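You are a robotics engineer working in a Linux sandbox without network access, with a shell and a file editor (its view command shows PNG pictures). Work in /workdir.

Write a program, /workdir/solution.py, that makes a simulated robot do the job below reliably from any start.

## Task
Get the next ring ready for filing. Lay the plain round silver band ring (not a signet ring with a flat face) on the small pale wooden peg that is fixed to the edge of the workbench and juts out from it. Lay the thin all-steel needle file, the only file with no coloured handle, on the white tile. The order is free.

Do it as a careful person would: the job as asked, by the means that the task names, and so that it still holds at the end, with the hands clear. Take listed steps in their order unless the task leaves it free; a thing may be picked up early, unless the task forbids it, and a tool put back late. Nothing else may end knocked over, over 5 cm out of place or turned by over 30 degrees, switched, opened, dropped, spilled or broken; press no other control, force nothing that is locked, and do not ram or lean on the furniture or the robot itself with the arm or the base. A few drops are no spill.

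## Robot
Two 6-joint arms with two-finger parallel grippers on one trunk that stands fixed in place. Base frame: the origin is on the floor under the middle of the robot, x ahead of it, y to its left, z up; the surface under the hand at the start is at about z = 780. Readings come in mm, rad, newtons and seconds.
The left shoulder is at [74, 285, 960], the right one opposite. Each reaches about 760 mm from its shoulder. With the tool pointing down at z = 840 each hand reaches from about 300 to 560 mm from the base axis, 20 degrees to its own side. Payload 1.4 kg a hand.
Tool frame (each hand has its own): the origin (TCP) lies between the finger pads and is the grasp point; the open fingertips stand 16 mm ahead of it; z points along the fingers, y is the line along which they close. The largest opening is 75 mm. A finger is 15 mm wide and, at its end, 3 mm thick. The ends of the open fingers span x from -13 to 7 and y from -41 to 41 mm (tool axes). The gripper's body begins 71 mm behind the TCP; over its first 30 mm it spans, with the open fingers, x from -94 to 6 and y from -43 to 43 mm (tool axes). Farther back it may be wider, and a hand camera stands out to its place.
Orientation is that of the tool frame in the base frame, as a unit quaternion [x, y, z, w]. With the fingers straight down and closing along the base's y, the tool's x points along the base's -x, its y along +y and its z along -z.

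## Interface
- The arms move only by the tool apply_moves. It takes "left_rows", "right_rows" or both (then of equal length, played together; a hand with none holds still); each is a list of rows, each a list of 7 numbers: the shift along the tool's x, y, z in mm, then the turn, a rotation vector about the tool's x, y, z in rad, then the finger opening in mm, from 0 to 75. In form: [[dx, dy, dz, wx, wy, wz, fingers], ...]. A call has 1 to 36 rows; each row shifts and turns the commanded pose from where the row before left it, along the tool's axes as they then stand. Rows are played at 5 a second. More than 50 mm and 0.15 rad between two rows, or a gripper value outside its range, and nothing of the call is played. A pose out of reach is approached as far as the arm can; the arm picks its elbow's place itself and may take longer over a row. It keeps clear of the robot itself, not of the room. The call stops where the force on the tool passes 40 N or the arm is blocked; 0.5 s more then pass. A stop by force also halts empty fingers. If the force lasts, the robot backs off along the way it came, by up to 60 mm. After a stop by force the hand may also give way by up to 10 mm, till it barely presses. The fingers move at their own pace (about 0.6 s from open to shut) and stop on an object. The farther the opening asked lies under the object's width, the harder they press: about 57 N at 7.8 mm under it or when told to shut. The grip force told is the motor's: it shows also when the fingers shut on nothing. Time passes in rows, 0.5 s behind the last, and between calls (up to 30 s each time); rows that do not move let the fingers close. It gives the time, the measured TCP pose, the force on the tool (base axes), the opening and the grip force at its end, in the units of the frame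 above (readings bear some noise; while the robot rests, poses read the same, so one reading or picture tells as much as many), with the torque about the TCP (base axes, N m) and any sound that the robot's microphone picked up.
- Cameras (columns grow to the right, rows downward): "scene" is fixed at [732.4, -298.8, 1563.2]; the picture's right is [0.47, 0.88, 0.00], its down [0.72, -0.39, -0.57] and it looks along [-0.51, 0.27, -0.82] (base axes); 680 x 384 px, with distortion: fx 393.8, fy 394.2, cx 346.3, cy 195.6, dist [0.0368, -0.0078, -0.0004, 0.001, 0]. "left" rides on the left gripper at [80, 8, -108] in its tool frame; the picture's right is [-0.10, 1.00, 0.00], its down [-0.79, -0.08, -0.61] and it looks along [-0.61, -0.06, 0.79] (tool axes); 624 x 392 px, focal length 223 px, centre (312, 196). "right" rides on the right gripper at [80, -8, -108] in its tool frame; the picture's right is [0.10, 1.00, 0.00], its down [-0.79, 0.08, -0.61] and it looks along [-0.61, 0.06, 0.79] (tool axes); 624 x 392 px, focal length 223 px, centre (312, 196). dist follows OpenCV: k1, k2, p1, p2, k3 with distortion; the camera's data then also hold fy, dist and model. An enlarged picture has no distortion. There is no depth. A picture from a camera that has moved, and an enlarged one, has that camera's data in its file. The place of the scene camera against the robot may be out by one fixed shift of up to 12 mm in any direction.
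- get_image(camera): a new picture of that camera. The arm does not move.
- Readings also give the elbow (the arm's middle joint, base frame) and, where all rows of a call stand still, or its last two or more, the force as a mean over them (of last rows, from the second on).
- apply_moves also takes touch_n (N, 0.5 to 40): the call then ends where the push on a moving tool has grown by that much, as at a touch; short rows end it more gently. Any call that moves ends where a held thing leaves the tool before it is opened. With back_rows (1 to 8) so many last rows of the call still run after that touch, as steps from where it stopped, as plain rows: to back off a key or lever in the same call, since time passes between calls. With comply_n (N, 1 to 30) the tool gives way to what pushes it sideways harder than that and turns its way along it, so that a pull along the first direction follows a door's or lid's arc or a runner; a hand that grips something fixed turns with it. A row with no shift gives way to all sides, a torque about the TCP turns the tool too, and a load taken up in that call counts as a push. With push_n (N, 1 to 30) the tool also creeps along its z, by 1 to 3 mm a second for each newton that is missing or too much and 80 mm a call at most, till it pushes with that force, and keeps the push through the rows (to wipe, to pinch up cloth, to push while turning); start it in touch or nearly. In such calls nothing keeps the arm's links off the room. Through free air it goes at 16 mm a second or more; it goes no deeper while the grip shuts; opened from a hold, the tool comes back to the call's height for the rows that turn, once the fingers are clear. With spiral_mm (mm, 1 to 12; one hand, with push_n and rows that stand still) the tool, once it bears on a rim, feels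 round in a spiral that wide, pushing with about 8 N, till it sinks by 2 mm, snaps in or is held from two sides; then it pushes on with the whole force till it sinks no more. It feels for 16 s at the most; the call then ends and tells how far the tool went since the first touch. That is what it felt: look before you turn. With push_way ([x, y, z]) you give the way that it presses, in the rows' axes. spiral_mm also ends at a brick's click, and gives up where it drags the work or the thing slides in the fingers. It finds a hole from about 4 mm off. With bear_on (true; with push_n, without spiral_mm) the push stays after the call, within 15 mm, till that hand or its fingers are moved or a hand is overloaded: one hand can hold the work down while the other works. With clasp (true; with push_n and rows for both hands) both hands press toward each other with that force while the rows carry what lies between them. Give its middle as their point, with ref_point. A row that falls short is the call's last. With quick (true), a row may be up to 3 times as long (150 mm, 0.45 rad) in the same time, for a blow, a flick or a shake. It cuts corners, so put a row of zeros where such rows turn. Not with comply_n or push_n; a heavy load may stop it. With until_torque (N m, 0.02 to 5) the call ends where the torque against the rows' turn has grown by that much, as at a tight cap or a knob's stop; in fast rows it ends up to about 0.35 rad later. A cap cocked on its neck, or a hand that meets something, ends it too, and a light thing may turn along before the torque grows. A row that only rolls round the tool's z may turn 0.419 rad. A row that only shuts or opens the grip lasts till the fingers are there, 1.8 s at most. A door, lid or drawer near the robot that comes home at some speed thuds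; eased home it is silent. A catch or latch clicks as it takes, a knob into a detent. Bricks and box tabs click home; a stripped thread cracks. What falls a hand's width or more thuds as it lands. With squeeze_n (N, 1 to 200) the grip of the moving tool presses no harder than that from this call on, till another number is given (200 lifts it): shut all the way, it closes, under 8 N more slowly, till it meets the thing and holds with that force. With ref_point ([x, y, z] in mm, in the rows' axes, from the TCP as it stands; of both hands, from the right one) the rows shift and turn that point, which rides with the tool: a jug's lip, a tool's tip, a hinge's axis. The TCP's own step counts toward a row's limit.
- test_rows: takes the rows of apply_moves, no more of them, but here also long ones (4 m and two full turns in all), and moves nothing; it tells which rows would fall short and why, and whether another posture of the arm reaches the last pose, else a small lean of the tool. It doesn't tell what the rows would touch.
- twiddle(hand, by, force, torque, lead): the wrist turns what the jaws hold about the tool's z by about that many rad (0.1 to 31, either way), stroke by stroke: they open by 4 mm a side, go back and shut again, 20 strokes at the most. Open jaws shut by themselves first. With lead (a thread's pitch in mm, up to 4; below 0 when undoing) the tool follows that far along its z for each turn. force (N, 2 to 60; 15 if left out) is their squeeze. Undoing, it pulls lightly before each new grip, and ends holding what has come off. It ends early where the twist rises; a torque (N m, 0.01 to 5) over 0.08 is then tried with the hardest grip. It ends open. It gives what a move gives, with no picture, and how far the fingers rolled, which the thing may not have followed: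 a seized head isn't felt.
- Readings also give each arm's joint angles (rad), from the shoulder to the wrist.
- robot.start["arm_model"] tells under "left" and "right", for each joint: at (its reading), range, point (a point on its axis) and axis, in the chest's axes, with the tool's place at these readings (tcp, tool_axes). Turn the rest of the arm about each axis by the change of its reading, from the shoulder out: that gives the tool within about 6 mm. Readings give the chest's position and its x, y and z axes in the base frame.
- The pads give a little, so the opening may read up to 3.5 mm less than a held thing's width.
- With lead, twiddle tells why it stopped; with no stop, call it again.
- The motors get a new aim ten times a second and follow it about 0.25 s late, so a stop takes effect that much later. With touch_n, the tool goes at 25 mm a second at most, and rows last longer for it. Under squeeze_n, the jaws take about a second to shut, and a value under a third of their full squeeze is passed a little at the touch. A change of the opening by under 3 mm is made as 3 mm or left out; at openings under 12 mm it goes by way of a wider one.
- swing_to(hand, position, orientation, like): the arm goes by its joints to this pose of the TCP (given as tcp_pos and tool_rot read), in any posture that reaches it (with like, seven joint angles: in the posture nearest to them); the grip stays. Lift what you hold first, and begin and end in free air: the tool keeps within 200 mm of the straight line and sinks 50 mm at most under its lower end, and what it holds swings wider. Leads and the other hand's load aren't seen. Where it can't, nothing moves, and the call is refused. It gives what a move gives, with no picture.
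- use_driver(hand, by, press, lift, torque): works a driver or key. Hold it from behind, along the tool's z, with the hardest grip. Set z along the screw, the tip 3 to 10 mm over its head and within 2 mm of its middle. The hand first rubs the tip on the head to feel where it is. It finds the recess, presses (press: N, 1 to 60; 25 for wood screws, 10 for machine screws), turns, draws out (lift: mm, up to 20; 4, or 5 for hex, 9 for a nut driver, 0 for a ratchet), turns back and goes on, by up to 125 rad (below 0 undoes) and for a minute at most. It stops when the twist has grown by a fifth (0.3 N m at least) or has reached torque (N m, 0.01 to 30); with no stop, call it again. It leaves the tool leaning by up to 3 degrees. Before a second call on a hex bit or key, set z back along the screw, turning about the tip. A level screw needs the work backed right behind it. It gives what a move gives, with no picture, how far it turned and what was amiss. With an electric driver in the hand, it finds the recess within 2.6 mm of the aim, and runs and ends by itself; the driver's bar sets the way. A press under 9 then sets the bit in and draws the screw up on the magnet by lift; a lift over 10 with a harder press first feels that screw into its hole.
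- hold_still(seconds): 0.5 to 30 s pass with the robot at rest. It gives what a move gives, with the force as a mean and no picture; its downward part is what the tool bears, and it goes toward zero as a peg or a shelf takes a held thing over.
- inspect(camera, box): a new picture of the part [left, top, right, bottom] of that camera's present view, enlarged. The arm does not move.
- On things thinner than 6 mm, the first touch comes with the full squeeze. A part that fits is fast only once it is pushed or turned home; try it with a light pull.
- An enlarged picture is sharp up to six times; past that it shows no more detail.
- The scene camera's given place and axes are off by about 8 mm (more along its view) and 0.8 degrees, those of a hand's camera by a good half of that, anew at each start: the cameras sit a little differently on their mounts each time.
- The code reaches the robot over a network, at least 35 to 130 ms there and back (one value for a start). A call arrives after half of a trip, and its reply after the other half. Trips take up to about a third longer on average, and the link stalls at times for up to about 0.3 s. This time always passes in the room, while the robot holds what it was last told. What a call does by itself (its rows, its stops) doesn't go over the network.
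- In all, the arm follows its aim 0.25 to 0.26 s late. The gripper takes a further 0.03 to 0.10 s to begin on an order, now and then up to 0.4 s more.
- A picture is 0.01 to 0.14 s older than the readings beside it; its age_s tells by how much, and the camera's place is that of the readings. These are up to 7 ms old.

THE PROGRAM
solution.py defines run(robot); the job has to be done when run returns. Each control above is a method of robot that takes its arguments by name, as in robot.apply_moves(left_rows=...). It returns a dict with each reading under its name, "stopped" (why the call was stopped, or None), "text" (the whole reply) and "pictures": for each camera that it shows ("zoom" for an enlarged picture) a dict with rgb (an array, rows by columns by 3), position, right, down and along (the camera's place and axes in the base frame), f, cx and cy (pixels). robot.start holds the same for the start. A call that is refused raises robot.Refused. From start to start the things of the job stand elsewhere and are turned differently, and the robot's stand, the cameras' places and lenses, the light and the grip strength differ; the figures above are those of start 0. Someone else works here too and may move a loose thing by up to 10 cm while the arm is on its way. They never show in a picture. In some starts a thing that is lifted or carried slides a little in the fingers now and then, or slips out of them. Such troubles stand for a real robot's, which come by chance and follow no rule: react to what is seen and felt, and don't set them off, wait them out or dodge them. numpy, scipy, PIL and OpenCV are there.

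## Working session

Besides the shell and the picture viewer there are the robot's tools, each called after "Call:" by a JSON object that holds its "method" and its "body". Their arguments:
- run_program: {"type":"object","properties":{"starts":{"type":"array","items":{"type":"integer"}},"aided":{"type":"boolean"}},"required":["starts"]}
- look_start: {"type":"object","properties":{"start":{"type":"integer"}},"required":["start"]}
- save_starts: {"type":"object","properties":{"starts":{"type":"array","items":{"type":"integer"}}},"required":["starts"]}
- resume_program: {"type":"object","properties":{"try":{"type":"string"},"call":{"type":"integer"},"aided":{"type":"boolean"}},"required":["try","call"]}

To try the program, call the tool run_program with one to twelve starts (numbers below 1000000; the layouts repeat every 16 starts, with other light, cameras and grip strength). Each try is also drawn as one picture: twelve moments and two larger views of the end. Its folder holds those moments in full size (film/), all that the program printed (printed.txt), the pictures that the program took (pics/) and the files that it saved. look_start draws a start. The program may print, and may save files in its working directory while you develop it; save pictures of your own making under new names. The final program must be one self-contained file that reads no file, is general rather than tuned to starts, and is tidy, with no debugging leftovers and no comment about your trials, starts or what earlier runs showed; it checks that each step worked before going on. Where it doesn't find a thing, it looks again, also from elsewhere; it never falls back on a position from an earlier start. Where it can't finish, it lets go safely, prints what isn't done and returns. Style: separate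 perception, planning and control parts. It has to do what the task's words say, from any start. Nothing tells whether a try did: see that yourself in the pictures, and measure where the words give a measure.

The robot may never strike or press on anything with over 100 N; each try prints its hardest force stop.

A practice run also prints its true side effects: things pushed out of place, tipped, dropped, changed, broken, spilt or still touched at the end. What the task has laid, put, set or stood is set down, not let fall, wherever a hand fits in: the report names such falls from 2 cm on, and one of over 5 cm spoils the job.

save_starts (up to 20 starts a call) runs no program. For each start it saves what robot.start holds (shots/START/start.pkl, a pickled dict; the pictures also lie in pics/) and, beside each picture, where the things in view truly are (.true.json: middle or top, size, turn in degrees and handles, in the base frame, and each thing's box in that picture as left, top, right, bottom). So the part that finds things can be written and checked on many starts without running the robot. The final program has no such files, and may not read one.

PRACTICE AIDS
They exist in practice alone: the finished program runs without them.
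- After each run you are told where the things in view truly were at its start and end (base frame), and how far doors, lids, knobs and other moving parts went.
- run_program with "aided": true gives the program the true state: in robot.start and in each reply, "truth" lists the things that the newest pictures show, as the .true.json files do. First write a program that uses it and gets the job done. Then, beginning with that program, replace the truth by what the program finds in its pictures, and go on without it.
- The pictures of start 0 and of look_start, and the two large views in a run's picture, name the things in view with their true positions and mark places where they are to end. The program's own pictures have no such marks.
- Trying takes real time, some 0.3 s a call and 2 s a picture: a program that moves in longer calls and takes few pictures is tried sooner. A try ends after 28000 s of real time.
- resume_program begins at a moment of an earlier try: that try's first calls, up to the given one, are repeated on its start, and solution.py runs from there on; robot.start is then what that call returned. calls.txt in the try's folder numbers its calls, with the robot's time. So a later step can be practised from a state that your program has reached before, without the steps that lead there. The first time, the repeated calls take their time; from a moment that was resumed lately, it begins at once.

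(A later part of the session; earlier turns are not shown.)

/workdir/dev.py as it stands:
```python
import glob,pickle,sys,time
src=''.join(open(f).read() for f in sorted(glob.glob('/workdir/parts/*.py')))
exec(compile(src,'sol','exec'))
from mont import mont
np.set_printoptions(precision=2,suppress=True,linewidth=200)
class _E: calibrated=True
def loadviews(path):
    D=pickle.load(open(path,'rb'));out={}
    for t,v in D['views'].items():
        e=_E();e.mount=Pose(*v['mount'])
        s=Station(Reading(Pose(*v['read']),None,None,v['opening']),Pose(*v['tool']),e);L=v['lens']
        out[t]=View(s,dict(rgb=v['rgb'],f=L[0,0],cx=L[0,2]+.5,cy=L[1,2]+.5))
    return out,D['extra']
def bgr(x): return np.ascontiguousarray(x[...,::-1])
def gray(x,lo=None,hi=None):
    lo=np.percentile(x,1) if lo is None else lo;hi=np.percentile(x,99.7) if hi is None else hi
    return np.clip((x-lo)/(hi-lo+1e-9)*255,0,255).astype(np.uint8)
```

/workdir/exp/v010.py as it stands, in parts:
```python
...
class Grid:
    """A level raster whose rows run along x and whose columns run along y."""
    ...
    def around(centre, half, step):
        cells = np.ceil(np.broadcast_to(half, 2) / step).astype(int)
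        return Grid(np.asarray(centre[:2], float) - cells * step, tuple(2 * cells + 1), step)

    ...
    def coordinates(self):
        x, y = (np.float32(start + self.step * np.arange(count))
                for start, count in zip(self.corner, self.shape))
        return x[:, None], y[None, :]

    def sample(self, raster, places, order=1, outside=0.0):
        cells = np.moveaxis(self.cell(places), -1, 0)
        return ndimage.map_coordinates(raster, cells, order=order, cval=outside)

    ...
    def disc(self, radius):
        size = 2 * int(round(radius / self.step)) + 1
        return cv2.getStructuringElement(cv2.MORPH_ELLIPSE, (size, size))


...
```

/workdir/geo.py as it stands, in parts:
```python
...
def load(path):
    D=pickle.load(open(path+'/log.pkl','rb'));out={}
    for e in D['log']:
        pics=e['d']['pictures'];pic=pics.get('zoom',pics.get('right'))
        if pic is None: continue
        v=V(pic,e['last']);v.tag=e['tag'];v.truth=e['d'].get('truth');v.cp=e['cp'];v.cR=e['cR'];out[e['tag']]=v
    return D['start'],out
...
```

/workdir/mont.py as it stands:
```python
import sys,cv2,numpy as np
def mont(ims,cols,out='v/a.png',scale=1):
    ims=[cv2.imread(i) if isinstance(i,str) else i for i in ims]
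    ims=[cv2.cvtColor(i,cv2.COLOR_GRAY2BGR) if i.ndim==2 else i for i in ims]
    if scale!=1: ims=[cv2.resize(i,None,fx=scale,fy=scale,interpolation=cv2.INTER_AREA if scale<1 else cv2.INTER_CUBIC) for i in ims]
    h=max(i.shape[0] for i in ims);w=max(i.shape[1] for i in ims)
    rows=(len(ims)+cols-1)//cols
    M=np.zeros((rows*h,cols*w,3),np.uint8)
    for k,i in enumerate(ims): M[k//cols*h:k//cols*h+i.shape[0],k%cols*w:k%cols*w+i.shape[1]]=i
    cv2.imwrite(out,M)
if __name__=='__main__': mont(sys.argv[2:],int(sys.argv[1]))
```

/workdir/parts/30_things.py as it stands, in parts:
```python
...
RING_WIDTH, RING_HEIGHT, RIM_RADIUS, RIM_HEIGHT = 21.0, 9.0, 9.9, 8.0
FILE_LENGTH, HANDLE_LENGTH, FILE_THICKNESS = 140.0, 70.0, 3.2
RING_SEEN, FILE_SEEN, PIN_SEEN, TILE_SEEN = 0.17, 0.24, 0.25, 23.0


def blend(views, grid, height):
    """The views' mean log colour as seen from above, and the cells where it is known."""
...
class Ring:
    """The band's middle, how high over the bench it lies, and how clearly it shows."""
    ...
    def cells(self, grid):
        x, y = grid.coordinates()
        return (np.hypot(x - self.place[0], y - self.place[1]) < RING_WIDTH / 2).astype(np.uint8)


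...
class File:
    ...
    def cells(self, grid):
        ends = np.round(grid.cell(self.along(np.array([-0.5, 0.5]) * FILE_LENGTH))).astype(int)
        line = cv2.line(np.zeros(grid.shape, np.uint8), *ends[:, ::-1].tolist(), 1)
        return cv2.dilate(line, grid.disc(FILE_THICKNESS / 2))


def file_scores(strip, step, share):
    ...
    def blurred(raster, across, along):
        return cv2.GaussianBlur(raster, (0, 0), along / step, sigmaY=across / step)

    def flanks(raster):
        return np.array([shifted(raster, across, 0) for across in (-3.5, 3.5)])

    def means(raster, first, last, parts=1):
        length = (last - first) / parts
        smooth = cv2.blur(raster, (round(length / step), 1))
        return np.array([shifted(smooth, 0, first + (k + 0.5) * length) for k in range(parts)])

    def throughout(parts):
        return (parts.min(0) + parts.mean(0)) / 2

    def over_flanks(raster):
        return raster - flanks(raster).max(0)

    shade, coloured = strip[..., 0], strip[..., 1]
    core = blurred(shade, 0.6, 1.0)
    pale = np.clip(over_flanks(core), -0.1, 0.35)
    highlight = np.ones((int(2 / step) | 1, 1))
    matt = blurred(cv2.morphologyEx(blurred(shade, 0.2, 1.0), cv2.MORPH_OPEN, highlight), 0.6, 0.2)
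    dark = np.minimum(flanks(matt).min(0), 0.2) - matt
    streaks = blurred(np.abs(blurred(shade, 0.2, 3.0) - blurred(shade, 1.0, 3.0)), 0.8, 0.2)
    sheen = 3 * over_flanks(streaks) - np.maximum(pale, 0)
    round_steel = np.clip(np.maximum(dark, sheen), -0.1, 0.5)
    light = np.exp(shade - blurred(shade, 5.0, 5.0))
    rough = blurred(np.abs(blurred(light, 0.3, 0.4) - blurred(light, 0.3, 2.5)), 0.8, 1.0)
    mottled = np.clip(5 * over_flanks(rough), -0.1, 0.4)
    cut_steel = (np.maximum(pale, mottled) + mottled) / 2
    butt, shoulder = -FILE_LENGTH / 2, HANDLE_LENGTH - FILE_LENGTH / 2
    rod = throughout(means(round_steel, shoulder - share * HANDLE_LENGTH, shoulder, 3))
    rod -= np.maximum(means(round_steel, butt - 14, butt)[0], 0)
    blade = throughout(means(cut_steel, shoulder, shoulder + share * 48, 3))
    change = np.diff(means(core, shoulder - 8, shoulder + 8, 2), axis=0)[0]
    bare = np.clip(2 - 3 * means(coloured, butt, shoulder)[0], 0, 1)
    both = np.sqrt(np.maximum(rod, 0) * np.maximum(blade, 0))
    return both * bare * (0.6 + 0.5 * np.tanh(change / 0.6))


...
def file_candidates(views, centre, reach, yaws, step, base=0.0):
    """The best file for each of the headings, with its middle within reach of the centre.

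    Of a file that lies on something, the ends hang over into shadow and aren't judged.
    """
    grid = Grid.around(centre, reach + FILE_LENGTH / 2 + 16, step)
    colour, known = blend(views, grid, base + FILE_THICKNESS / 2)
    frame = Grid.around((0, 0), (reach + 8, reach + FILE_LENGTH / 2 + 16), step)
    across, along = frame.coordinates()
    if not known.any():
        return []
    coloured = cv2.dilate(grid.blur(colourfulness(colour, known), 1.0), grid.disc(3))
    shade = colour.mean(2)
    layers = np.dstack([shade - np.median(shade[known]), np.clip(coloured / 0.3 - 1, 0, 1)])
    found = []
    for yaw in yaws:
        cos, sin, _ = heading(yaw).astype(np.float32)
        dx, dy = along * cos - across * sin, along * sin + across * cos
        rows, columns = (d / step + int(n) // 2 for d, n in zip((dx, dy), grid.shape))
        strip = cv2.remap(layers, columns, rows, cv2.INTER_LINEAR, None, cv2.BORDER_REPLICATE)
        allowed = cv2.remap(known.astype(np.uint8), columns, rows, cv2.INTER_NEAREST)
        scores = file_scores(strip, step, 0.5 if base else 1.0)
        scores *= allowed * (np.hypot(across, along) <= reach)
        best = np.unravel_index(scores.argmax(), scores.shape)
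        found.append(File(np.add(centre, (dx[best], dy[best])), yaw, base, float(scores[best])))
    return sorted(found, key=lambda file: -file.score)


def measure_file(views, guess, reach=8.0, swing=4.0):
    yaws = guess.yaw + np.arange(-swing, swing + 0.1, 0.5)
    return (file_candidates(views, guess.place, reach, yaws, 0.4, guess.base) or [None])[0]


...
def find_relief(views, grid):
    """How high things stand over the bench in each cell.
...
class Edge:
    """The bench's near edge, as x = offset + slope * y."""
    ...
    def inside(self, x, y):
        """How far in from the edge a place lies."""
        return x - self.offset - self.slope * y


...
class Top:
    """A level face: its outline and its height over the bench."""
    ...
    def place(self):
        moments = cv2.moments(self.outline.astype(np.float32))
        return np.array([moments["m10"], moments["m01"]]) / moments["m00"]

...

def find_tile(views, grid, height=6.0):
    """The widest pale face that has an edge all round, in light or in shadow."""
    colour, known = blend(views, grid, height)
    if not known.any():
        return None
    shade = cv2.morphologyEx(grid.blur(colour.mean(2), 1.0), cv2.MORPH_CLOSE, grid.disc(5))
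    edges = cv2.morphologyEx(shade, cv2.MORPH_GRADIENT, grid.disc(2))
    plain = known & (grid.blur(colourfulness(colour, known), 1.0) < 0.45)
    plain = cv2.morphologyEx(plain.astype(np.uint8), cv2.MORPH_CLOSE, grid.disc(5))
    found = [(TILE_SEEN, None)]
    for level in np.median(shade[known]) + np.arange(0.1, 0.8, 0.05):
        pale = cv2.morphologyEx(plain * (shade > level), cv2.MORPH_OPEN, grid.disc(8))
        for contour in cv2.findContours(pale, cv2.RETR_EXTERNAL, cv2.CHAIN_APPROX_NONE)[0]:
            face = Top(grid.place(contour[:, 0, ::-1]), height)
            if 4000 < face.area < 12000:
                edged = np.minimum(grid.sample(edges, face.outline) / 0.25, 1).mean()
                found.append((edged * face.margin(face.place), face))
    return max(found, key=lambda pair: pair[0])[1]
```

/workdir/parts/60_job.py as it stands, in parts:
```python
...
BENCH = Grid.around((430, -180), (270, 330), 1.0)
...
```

Call:
{"method": "run_program", "body": {"starts": [3,14,20]}}

```text
start 3: the program ran to its end; ended at 174 s after 160 calls; force stops 0; side effects: none; picture: runs/014_start3/film.png
truly, at the start (base frame, mm): plain band ring middle [211.0, -125.0, 785.0], turned 17.0 degrees; bench pin middle [198.0, -168.0, 786.0], turned -90.0 degrees; half-round needle file middle [245.0, -115.0, 782.0], turned 107.0 degrees; white tile top [575.0, -97.0, 786.0], turned -94.0 degrees; signet ring middle [283.0, -6.0, 791.0], turned -100.0 degrees; signet ring middle [299.0, -4.0, 790.0], turned 158.0 degrees; signet ring middle [254.0, 29.0, 792.0], turned -96.0 degrees; signet ring middle [268.0, -46.0, 788.0], turned 78.0 degrees; signet ring middle [281.0, -58.0, 789.0], turned -126.0 degrees; signet ring middle [267.0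, 72.0, 790.0], turned -92.0 degrees; paintbrush middle [357.0, -38.0, 784.0], turned -147.0 degrees; red bottle cap middle [320.0, -145.0, 786.0], turned -90.0 degrees; brass wire brush middle [241.0, -224.0, 798.0], turned -165.0 degrees; tweezers arm middle [296.0, -251.0, 784.0], turned to 0.0 degrees (shut 0.0, open 4.0); steel tweezers middle [304.0, -247.0, 784.0], turned -1.0 degrees; soldering brick middle [281.0, -364.0, 798.0], turned -90.0 degrees
truly, at the end (base frame, mm): plain band ring middle [211.0, -125.0, 785.0], turned 17.0 degrees; bench pin middle [198.0, -168.0, 786.0], turned -90.0 degrees; half-round needle file middle [245.0, -115.0, 782.0], turned 107.0 degrees; white tile top [575.0, -97.0, 786.0], turned -94.0 degrees; flat-nose pliers middle [350.0, -228.0, 784.0], turned 9.0 degrees; tweezers arm middle [296.0, -251.0, 784.0], turned to 0.0 degrees (shut 0.0, open 4.0); steel tweezers middle [304.0, -247.0, 784.0], turned -1.0 degrees; flat-nose pliers handle middle [350.0, -217.0, 783.0], turned to 0.0 degrees (shut 0.0, open 28.0); brass wire brush middle [241.0, -224.0, 798.0], turned -165.0 degrees; crucible shard middle [302.0, -186.0, 782.0], turned -90.0 degrees; rouge bar middle [370.0, 370.0, 791.0], turned -75.0 degrees; soldering brick middle [281.0, -364.0, 798.0], turned -90.0 degrees; red bottle cap middle [320.0, -145.0, 786.0], turned -90.0 degrees; flat needle file middle [445.0, -238.0, 783.0], turned -86.0 degrees; solder bead middle [305.0, -127.0, 781.0], turned -90.0 degrees; round needle file middle [467.0, -246.0, 783.0], turned -89.0 degrees
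truly, parts that move: tweezers arm turns from 0 (shut) to 4 (open) degrees: 0 at the start, 0 to 0 on the way, 0 at the end; polisher switch turns from 13 (shut) to -13 (open) degrees: 13 at the start, 13 to 13 on the way, 13 at the end; polishing mop turns from 0 (shut) to 360 (open) degrees: -0 at the start, -0 to -0 on the way, -0 at the end; flat-nose pliers handle turns from 0 (shut) to 28 (open) degrees: 0 at the start, 0 to 0 on the way, 0 at the end; round-nose pliers handle turns from 0 (shut) to 28 (open) degrees: 0 at the start, 0 to 0 on the way, 0 at the end; catch drawer slides from 0 (shut) to 270 (open) mm: 0 at the start, 0 to 0 on the way, 0 at the end; scale tare button slides from 0 (shut) to 2 (open) mm: -0 at the start, -0 to -0 on the way, -0 at the end

start 14: the program ran to its end; ended at 178 s after 160 calls; force stops 0; side effects: none; picture: runs/014_start14/film.png
truly, at the start (base frame, mm): plain band ring middle [234.0, -163.0, 785.0], turned -51.0 degrees; bench pin middle [198.0, -168.0, 786.0], turned -90.0 degrees; half-round needle file middle [245.0, -115.0, 782.0], turned 107.0 degrees; white tile top [575.0, -97.0, 786.0], turned -94.0 degrees; signet ring middle [283.0, -6.0, 791.0], turned -100.0 degrees; signet ring middle [254.0, 29.0, 792.0], turned -96.0 degrees; signet ring middle [299.0, -4.0, 790.0], turned 158.0 degrees; signet ring middle [268.0, -46.0, 788.0], turned 78.0 degrees; soldering brick middle [281.0, -364.0, 798.0], turned -90.0 degrees; signet ring middle [281.0, -58.0, 789.0], turned -126.0 degrees; signet ring middle [267.0, 72.0, 790.0], turned -92.0 degrees; paintbrush middle [357.0, -38.0, 784.0], turned -147.0 degrees; round-nose pliers handle middle [464.0, -411.0, 783.0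], turned to 0.0 degrees (shut 0.0, open 28.0); round-nose pliers middle [470.0, -423.0, 784.0], turned 6.0 degrees; steel bench block middle [365.0, -530.0, 790.0], turned -82.0 degrees; red bottle cap middle [320.0, -145.0, 786.0], turned -90.0 degrees
truly, at the end (base frame, mm): plain band ring middle [234.0, -163.0, 785.0], turned -51.0 degrees; bench pin middle [198.0, -168.0, 786.0], turned -90.0 degrees; half-round needle file middle [245.0, -115.0, 782.0], turned 107.0 degrees; white tile top [575.0, -97.0, 786.0], turned -94.0 degrees; flat-nose pliers middle [350.0, -228.0, 784.0], turned 9.0 degrees; tweezers arm middle [296.0, -251.0, 784.0], turned to 0.0 degrees (shut 0.0, open 4.0); steel tweezers middle [304.0, -247.0, 784.0], turned -1.0 degrees; flat-nose pliers handle middle [350.0, -217.0, 783.0], turned to 0.0 degrees (shut 0.0, open 28.0); brass wire brush middle [241.0, -224.0, 798.0], turned -165.0 degrees; crucible shard middle [302.0, -186.0, 782.0], turned -90.0 degrees; rouge bar middle [370.0, 370.0, 791.0], turned -75.0 degrees; soldering brick middle [281.0, -364.0, 798.0], turned -90.0 degrees; red bottle cap middle [320.0, -145.0, 786.0], turned -90.0 degrees; flat needle file middle [445.0, -238.0, 783.0], turned -86.0 degrees; solder bead middle [305.0, -127.0, 781.0], turned -90.0 degrees; round needle file middle [467.0, -246.0, 783.0], turned -89.0 degrees
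truly, parts that move: round-nose pliers handle turns from 0 (shut) to 28 (open) degrees: 0 at the start, 0 to 0 on the way, 0 at the end; tweezers arm turns from 0 (shut) to 4 (open) degrees: 0 at the start, 0 to 0 on the way, 0 at the end; polisher switch turns from 13 (shut) to -13 (open) degrees: 13 at the start, 13 to 13 on the way, 13 at the end; polishing mop turns from 0 (shut) to 360 (open) degrees: -0 at the start, -0 to -0 on the way, -0 at the end; flat-nose pliers handle turns from 0 (shut) to 28 (open) degrees: 0 at the start, 0 to 0 on the way, 0 at the end; scale tare button slides from 0 (shut) to 2 (open) mm: -0 at the start, -0 to -0 on the way, -0 at the end; catch drawer slides from 0 (shut) to 270 (open) mm: 0 at the start, 0 to 0 on the way, 0 at the end

start 20: the program ran to its end; ended at 166 s after 160 calls; force stops 0; side effects: none; picture: runs/014_start20/film.png
truly, at the start (base frame, mm): plain band ring middle [233.0, -159.0, 785.0], turned 113.0 degrees; bench pin middle [198.0, -168.0, 786.0], turned -90.0 degrees; half-round needle file middle [245.0, -115.0, 782.0], turned 107.0 degrees; white tile top [575.0, -97.0, 786.0], turned -94.0 degrees; signet ring middle [254.0, 29.0, 792.0], turned -96.0 degrees; signet ring middle [283.0, -6.0, 791.0], turned -100.0 degrees; signet ring middle [299.0, -4.0, 790.0], turned 158.0 degrees; signet ring middle [267.0, 72.0, 790.0], turned -92.0 degrees; signet ring middle [268.0, -46.0, 788.0], turned 78.0 degrees; signet ring middle [281.0, -58.0, 789.0], turned -126.0 degrees; paintbrush middle [357.0, -38.0, 784.0], turned -147.0 degrees; brass wire brush middle [241.0, -223.0, 798.0], turned -165.0 degrees; tweezers arm middle [296.0, -251.0, 784.0], turned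 to 0.0 degrees (shut 0.0, open 4.0); steel tweezers middle [304.0, -247.0, 784.0], turned -1.0 degrees; flat-nose pliers middle [350.0, -228.0, 784.0], turned 9.0 degrees; flat-nose pliers handle middle [350.0, -217.0, 783.0], turned to 0.0 degrees (shut 0.0, open 28.0)
truly, at the end (base frame, mm): plain band ring middle [233.0, -159.0, 785.0], turned 113.0 degrees; bench pin middle [198.0, -168.0, 786.0], turned -90.0 degrees; half-round needle file middle [245.0, -115.0, 782.0], turned 107.0 degrees; white tile top [575.0, -97.0, 786.0], turned -94.0 degrees; flat-nose pliers middle [350.0, -228.0, 784.0], turned 9.0 degrees; tweezers arm middle [296.0, -251.0, 784.0], turned to 0.0 degrees (shut 0.0, open 4.0); steel tweezers middle [304.0, -247.0, 784.0], turned -1.0 degrees; flat-nose pliers handle middle [350.0, -217.0, 783.0], turned to 0.0 degrees (shut 0.0, open 28.0); brass wire brush middle [241.0, -223.0, 798.0], turned -165.0 degrees; crucible shard middle [302.0, -186.0, 782.0], turned -90.0 degrees; soldering brick middle [281.0, -364.0, 798.0], turned -90.0 degrees; rouge bar middle [370.0, 370.0, 791.0], turned -75.0 degrees; red bottle cap middle [320.0, -145.0, 786.0], turned -90.0 degrees; flat needle file middle [445.0, -238.0, 783.0], turned -86.0 degrees; round needle file middle [467.0, -246.0, 783.0], turned -89.0 degrees; solder bead middle [305.0, -127.0, 781.0], turned -90.0 degrees
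truly, parts that move: tweezers arm turns from 0 (shut) to 4 (open) degrees: 0 at the start, 0 to 0 on the way, 0 at the end; flat-nose pliers handle turns from 0 (shut) to 28 (open) degrees: 0 at the start, 0 to 0 on the way, 0 at the end; polishing mop turns from 0 (shut) to 360 (open) degrees: -0 at the start, -0 to -0 on the way, -0 at the end; polisher switch turns from 13 (shut) to -13 (open) degrees: 13 at the start, 13 to 13 on the way, 13 at the end; round-nose pliers handle turns from 0 (shut) to 28 (open) degrees: 0 at the start, 0 to 0 on the way, 0 at the end; catch drawer slides from 0 (shut) to 270 (open) mm: 0 at the start, 0 to 0 on the way, 0 at the end; scale tare button slides from 0 (shut) to 2 (open) mm: -0 at the start, -0 to -0 on the way, -0 at the end
```

```bash
cd /workdir; cat > t40.py <<'E'
from dev import *
import re
from multiprocessing import Pool
cv2.setNumThreads(1)
def one(run):
    V,E=loadviews(run+'/views.pkl');out=[]
    for l in open(run+'/log.txt'):
        m=re.search(r'neg \((-?\d+), (-?\d+)\) (\d+) (\d+)',l)
        if not m: continue
        x,y,a,b=map(int,m.groups())
        if b-a<6: out.append(f'{(x,y)} unreachable');continue
        vs=[V[a+1],V[a+3],V[a+5]];r=[]
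        for base in (0,4,8):
            c=file_candidates(vs,(x,y),35,np.arange(0,360,1.5),0.6,base)
            c=[f for f in c if not (np.linalg.norm(f.place-E['file']['place'])<20 and abs(f.yaw-106)<12)][:4]
            f=max((measure_file(vs,f,5,1) for f in c),key=lambda f:f.score);r.append((np.round(f.place).astype(int).tolist(),int(f.yaw),round(f.score,2)))
        out.append(f'{(x,y)} {r}')
    return run+'\n'+'\n'.join(out)
with Pool(2) as p: print('\n'.join(p.map(one,sorted(glob.glob('runs/014_*')),1)))
E
time python3 t40.py
cat > t41.py <<'E'
from dev import *
ims=[]
for run in ('013_start5','011_start21'):
    V,E=loadviews(f'runs/{run}/views.pkl')
    close=[V[k] for k in (18,20,22)]
    p=Grid.around((207,-141),40,1.0)
    pin=Top(**E['pin']);edge=Edge(**E['edge'])
    x,y=p.coordinates();sv=BENCH.sample(E['relief'],np.stack(np.broadcast_arrays(x,y),-1))
    cl=find_relief(close,p);ins=edge.inside(x,y)>3
    keep=ins&(cv2.dilate(pin.cells(p),p.disc(7))==0)&(cv2.dilate(Ring(np.array([207.,-141]),0).cells(p),p.disc(7))==0)
    for h in (sv,cl):
        im=cv2.applyColorMap(gray(h,0,30),cv2.COLORMAP_JET);im[~keep]//=3;im[pin.cells(p)>0]=(200,200,200)
        ims.append(cv2.resize(im,None,fx=4,fy=4,interpolation=0))
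    ims.append(bgr(gray(blend(close,Grid.around((207,-141),40,0.25),9.)[0])))
mont(ims,3)
E
python3 t41.py
```

```text
runs/014_start14
(314, -239) [([310, -240], 196, 0.13), ([335, -246], 358, 0.29), ([335, -235], 1, 0.24)]
(373, -214) [([374, -188], 266, 0.19), ([371, -214], 184, 0.24), ([373, -187], 263, 0.21)]
(373, -340) [([374, -315], 266, 0.12), ([372, -380], 263, 0.16), ([373, -303], 94, 0.15)]
(377, -414) [([371, -419], 92, 0.15), ([371, -413], 94, 0.2), ([370, -417], 263, 0.16)]
(470, -408) [([492, -420], 12, 0.12), ([448, -433], 2, 0.29), ([471, -412], 1, 0.2)]
(489, -249) [([489, -248], 84, 0.23), ([485, -281], 82, 0.35), ([483, -280], 82, 0.33)]
(464, -240) [([489, -247], 84, 0.24), ([464, -271], 88, 0.37), ([483, -267], 83, 0.34)]
(375, -30) [([379, -33], 84, 0.12), ([345, -37], 217, 0.14), ([374, -34], 86, 0.21)]
(378, 100) [([382, 104], 84, 0.15), ([375, 63], 96, 0.12), ([373, 63], 96, 0.12)]
(448, 142) [([423, 172], 270, 0.06), ([420, 152], 274, 0.22), ([418, 147], 275, 0.15)]
(266, -298) [([290, -277], 183, 0.02), ([230, -294], 275, 0.03), ([230, -298], 71, 0.04)]
(225, -170) [([255, -151], 288, 0.08), ([259, -163], 286, 0.15), ([259, -163], 286, 0.14)]
(330, -50) [([349, -54], 213, 0.11), ([349, -53], 212, 0.15), ([344, -37], 218, 0.18)]
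runs/014_start20
(314, -239) [([282, -247], 180, 0.1), ([275, -245], 183, 0.22), ([276, -246], 179, 0.2)]
(373, -214) [([372, -184], 266, 0.18), ([372, -200], 264, 0.21), ([372, -185], 263, 0.21)]
(373, -340) [([373, -316], 266, 0.13), ([372, -378], 263, 0.17), ([372, -372], 264, 0.16)]
(377, -414) [([372, -407], 93, 0.18), ([372, -409], 95, 0.24), ([372, -413], 95, 0.2)]
(470, -408) [([477, -405], 180, 0.09), ([446, -429], 2, 0.28), ([470, -408], 2, 0.21)]
(489, -249) [([488, -244], 85, 0.23), ([463, -267], 90, 0.34), ([482, -275], 83, 0.31)]
(464, -240) [([487, -243], 85, 0.22), ([464, -267], 90, 0.35), ([463, -267], 90, 0.31)]
(375, -30) [([376, -28], 86, 0.1), ([374, -29], 91, 0.21), ([373, -31], 91, 0.24)]
(378, 100) [([377, 82], 85, 0.15), ([370, 69], 263, 0.24), ([367, 69], 263, 0.2)]
(448, 142) [([447, 177], 275, 0.04), ([416, 159], 273, 0.22), ([414, 153], 274, 0.15)]
(266, -298) [([237, -285], 20, 0.02), ([295, -278], 144, 0.02), ([255, -325], 76, 0.03)]
(225, -170) [([253, -148], 289, 0.08), ([258, -166], 290, 0.13), ([258, -165], 290, 0.11)]
(330, -50) [([346, -51], 212, 0.14), ([343, -32], 217, 0.18), ([341, -33], 217, 0.17)]
runs/014_start3
(314, -239) [([282, -249], 180, 0.15), ([277, -249], 179, 0.22), ([278, -248], 180, 0.21)]
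(373, -214) [([370, -186], 267, 0.18), ([370, -187], 264, 0.25), ([370, -194], 264, 0.24)]
(373, -340) [([374, -324], 267, 0.1), ([374, -310], 265, 0.14), ([374, -379], 265, 0.13)]
(377, -414) [([374, -409], 94, 0.17), ([375, -409], 96, 0.2), ([374, -401], 95, 0.16)]
(470, -408) [([489, -405], 178, 0.09), ([447, -429], 4, 0.24), ([476, -403], 180, 0.17)]
(489, -249) [([487, -243], 86, 0.21), ([484, -276], 83, 0.32), ([482, -262], 84, 0.3)]
(464, -240) [([464, -233], 90, 0.2), ([464, -266], 90, 0.34), ([462, -265], 91, 0.3)]
(375, -30) [([371, -29], 87, 0.11), ([369, -13], 272, 0.19), ([369, -29], 89, 0.19)]
(378, 100) [([370, 106], 86, 0.15), ([368, 115], 83, 0.12), ([404, 119], 79, 0.12)]
(448, 142) [([438, 171], 280, 0.04), ([436, 160], 279, 0.16), ([434, 156], 280, 0.15)]
(266, -298) [([297, -286], 165, 0.02), ([283, -317], 197, 0.02), ([289, -274], 202, 0.03)]
(225, -170) [([261, -181], 288, 0.12), ([256, -168], 287, 0.14), ([254, -163], 287, 0.13)]
(330, -50) [([342, -51], 215, 0.11), ([338, -33], 218, 0.16), ([336, -35], 219, 0.18)]
real	1m47.681s
user	2m40.759s
sys	0m2.106s
```

View /workdir/v/a.png

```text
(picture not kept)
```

```bash
cd /workdir; python3 -c "
import pickle,numpy as np
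np.set_printoptions(precision=1,suppress=True,linewidth=200)
D=pickle.load(open('runs/013_start5/calls.pkl','rb'))
import collections
for i,(n,kw,d) in enumerate(D['calls']):
    if 48<=i<=70 and n=='test_rows' and i%4==1: print(i,d['text'][:420].replace('\n',' | '))
print(D['start']['arm_model']['right']['range'])
D=pickle.load(open('runs/013_start7/calls.pkl','rb'))
for i,(n,kw,d) in enumerate(D['calls']):
    if 154<=i<=162 and n=='apply_moves':
        r=np.array(kw['right_rows']);print(i,len(r),r[:,:3].sum(0),r[-1,6],np.array(d['right_tcp_pos']),np.array(d['right_force']),np.array(d['right_ft_torque'])*10,d['right_grip_width'],d['right_grasp_force'],d['stopped'])
print(D['calls'][159][2]['text'][:900])
"; grep -E "tile|measured File" runs/013_start15/log.txt | tail -4
```

```text
49 right hand would fall short: row 3, 4, 5, 6 (row 3: the arm would meet the robot's body; short by 49.0 mm and 0.0 rad; no clear posture reaches the last pose from here; it does with the tool turned by [0.175, 0.454, -0.192] rad about the base axes)
53 right hand would fall short: row 3, 4, 5, 6 (row 3: the arm would meet the robot's body; short by 27.0 mm and 0.0 rad; another posture of the arm reaches the last pose)
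57 right hand would fall short: row 3, 4, 5, 6 (row 3: the arm would meet the robot's body; short by 27.0 mm and 0.0 rad; another posture of the arm reaches the last pose)
61 right hand would fall short: row 4 (row 4: the arm would meet the robot's body; short by 4.0 mm and 0.0 rad; another posture of the arm reaches the last pose)
65 right hand would fall short: row 2, 3, 4, 5, 6 (row 2: the arm would meet the robot's body; short by 17.0 mm and 0.489 rad; no clear posture reaches the last pose from here)
69 every row is in reach
[[-2.58309, 3.01942], [-1.53589, 2.05949], [0.0, 0.0], [0.03491, 3.05433], [-1.53589, 1.53589], [0.03491, 3.10669], [-2.05949, 2.05949]]
154 5 [4.  0.6 8.3] 20.0 [ 288.1 -113.3  802.9] [ 0.2 -0.4  1.6] [ 0.   0.2 -0.2] 20.0 0.1 None
155 4 [ 0.9 -0.   2.2] 20.0 [ 286.6 -114.2  798.8] [-1.  -0.7  2.4] [-0.4 -1.   0.2] 20.0 0.0 None
156 4 [-0.  -0.7  2.2] 20.0 [ 286.3 -113.3  798.5] [-0.8 -1.9  2.9] [0.2 0.  0.5] 20.0 0.1 None
157 4 [ 0.4 -1.   2. ] 20.0 [ 286.7 -113.7  798.3] [-1.9 -1.8  5.4] [-1.4  0.1 -0.3] 19.9 0.1 None
158 4 [0.8 0.  1.8] 20.0 [ 287.  -114.   798.3] [-1.5 -1.3  8.3] [-1.6  0.5  0.1] 19.9 0.0 None
159 6 [0. 0. 0.] 0.0 [ 290.3 -112.4  799.1] [-0.3  0.3  0.9] [ 0.3 -0.5  0.2] 2.3 32.2 stopped in row 4 (right hand): the force on the tool passed its limit at 40 N (the readings are from after the stop); the commanded pose is now the measured one
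161 5 [-12.   -1.4 -29.9] 0.0 [ 287.8 -115.5  825.9] [ 0.4  0.4 -3. ] [ 0.5 -0.1  0.1] 2.3 31.9 None
162 25 [-219.7 -101.2   92.4] 0.0 [566.2 -91.6 834.4] [-7.4 -2.7 -0.5] [ 0.  -0.4 -0.4] 2.3 32.1 None
time: 197.0
left_tcp_pos: [299.3, 299.4, 960.2]
left_tool_rot: [-0.001, 1.0, 0.002, 0.001]
left_force: [0.1, -0.1, 0.1]
left_mean force: [0.49, -0.02, -0.04]
left_ft_torque: [-0.01, 0.03, 0.0]
left_grip_width: 75.0
left_grasp_force: 0.0
left_joint angles: [0.003, 0.044, 0.0, 1.859, 1.236, 1.574, 0.005]
left_elbow: [92.1, 300.0, 1224.0]
right_tcp_pos: [290.3, -112.4, 799.1]
right_tool_rot: [-0.574, 0.794, 0.109, 0.165]
right_force: [-0.3, 0.3, 0.9]
right_mean force: [-1.96, -1.7, 7.74]
right_ft_torque: [0.03, -0.05, 0.02]
right_grip_width: 2.3
right_grasp_force: 32.2
right_joint angles: [0.646, 0.206, 0.0, 2.398, 0.199, 1.361, -0.571]
right_elbow: [119.2, -255.9, 1218.1]
right joints allow a turn about the tool's z of: [2.793, -1.396]
chest position: [-0.0, -0.2, 959.8]
chest axes: [[1.0, 0.0, 0.0], [0.0, 1.0, 0.0], [0.0, 0.0, 1.0]]
stops so far: 1, the hardest at 40 N
stopped in row 4 (r
[233 c180 v71] measured File(place=([ 315.3, -114.4]), yaw=(69.5), base=0.0, score=0.324)
[272 c206 v76] tile seen (([579.8, -92.5]), 6012.499) 4.1
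[298 c226 v82] tile [580.1 -91.7] 6310.999
[298 c226 v82] measured File(place=([578.6, -95.4]), yaw=(11.0), base=6.0, score=0.372)
```

```bash
cd /workdir; python3 - <<'E'
def sub(p,old,new):
    s=open(p).read();assert s.count(old)==1,(p,old,s.count(old));open(p,'w').write(s.replace(old,new))
P='parts/30_things.py'
sub(P,"FILE_LENGTH, HANDLE_LENGTH, FILE_THICKNESS = 140.0, 70.0, 3.2\n","FILE_LENGTH, HANDLE_LENGTH, FILE_THICKNESS = 140.0, 70.0, 3.2\nTILE_HEIGHT = 6.0\n")
sub(P,"0.5 if base else 1.0","0.5 if base == TILE_HEIGHT else 1.0")
sub(P,"Of a file that lies on something, the ends","Of a file that lies on the tile, the ends")
sub(P,"def find_tile(views, grid, height=6.0):","def find_tile(views, grid):")
sub(P,"""    colour, known = blend(views, grid, height)
    if not known.any():
        return None
""","""    colour, known = blend(views, grid, TILE_HEIGHT)
    if not known.any():
        return None
""")
sub(P,"Top(grid.place(contour[:, 0, ::-1]), height)","Top(grid.place(contour[:, 0, ::-1]), TILE_HEIGHT)")
sub(P,"means(coloured, butt, shoulder)[0], 0, 1)","means(coloured, butt, -butt, 2).max(0), 0, 1)")
s=open(P).read()
a=s.index("    shade, coloured = strip[..., 0]");b=s.index("    butt, shoulder =")
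s=s[:a]+'''    shade, coloured = strip[..., 0], strip[..., 1]
    core = blurred(shade, 0.6, 1.0)
    pale = np.clip(over_flanks(core), -0.1, 0.35)
    light = np.exp(shade - blurred(shade, 5.0, 5.0))
    rough = blurred(np.abs(blurred(light, 0.3, 0.4) - blurred(light, 0.3, 2.5)), 0.8, 1.0)
    mottled = np.clip(5 * over_flanks(rough), -0.1, 0.4)
    cut_steel = (np.maximum(pale, mottled) + mottled) / 2
    highlight = np.ones((int(2 / step) | 1, 1))
    matt = blurred(cv2.morphologyEx(blurred(shade, 0.2, 1.0), cv2.MORPH_OPEN, highlight), 0.6, 0.2)
    dark = np.minimum(flanks(matt).min(0), 0.2) - matt
    streaks = blurred(np.abs(blurred(shade, 0.2, 3.0) - blurred(shade, 1.0, 3.0)), 0.8, 0.2)
    sheen = 3 * over_flanks(streaks) - np.maximum(cut_steel, 0)
    round_steel = np.clip(np.maximum(dark, sheen), -0.1, 0.5)
'''+s[b:]
open(P,'w').write(s)
E
python3 t38.py; python3 t40.py | python3 -c "
import sys,re
for l in sys.stdin:
    v=[float(x) for x in re.findall(r', (0\.\d+)\)',l)]
    if not v or max(v)>0.16: print(l.strip())
"
```

```text
close 61 median 0.45 [('012_start13', 67, 0.3, 1.3), ('013_start1', 57, 0.31, 0.0), ('012_start15', 77, 0.32, 0.4), ('011_start17', 41, 0.34, 0.0), ('013_start12', 51, 0.36, 0.4)] maxyaw 2.0
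tile 23 median 0.41 [('013_start15', 82, 0.25, 0.4), ('010_start8', 66, 0.37, 0.6), ('013_start5', 108, 0.38, 0.0), ('012_start15', 88, 0.39, 0.0), ('013_start1', 68, 0.39, 0.0)] maxyaw 3.0
sight 103 median 0.40 [('012_start4', 81, 0.2, 3.7), ('012_start19', 77, 0.23, 1.2), ('012_start2', 71, 0.24, 1.3), ('013_start7', 61, 0.25, 9.7), ('012_start9', 89, 0.25, 0.8)] maxyaw 2.0
none 1 median 0.03 [('013_start12', 57, 0.03, 0)] maxyaw 0
runs/014_start14
(314, -239) [([310, -240], 196, 0.13), ([319, -247], 1, 0.2), ([284, -248], 178, 0.14)]
(373, -214) [([374, -188], 266, 0.19), ([373, -189], 266, 0.18), ([373, -189], 266, 0.16)]
runs/014_start20
(314, -239) [([282, -247], 180, 0.1), ([312, -248], 356, 0.15), ([283, -245], 179, 0.17)]
(373, -214) [([372, -184], 266, 0.18), ([372, -185], 266, 0.17), ([372, -185], 266, 0.16)]
(377, -414) [([372, -407], 93, 0.18), ([372, -407], 93, 0.16), ([372, -395], 93, 0.14)]
runs/014_start3
(314, -239) [([282, -249], 180, 0.15), ([281, -249], 180, 0.17), ([284, -248], 180, 0.2)]
(373, -214) [([370, -186], 267, 0.18), ([370, -187], 267, 0.17), ([370, -187], 267, 0.15)]
(377, -414) [([374, -409], 94, 0.17), ([374, -409], 94, 0.16), ([374, -397], 94, 0.14)]
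```

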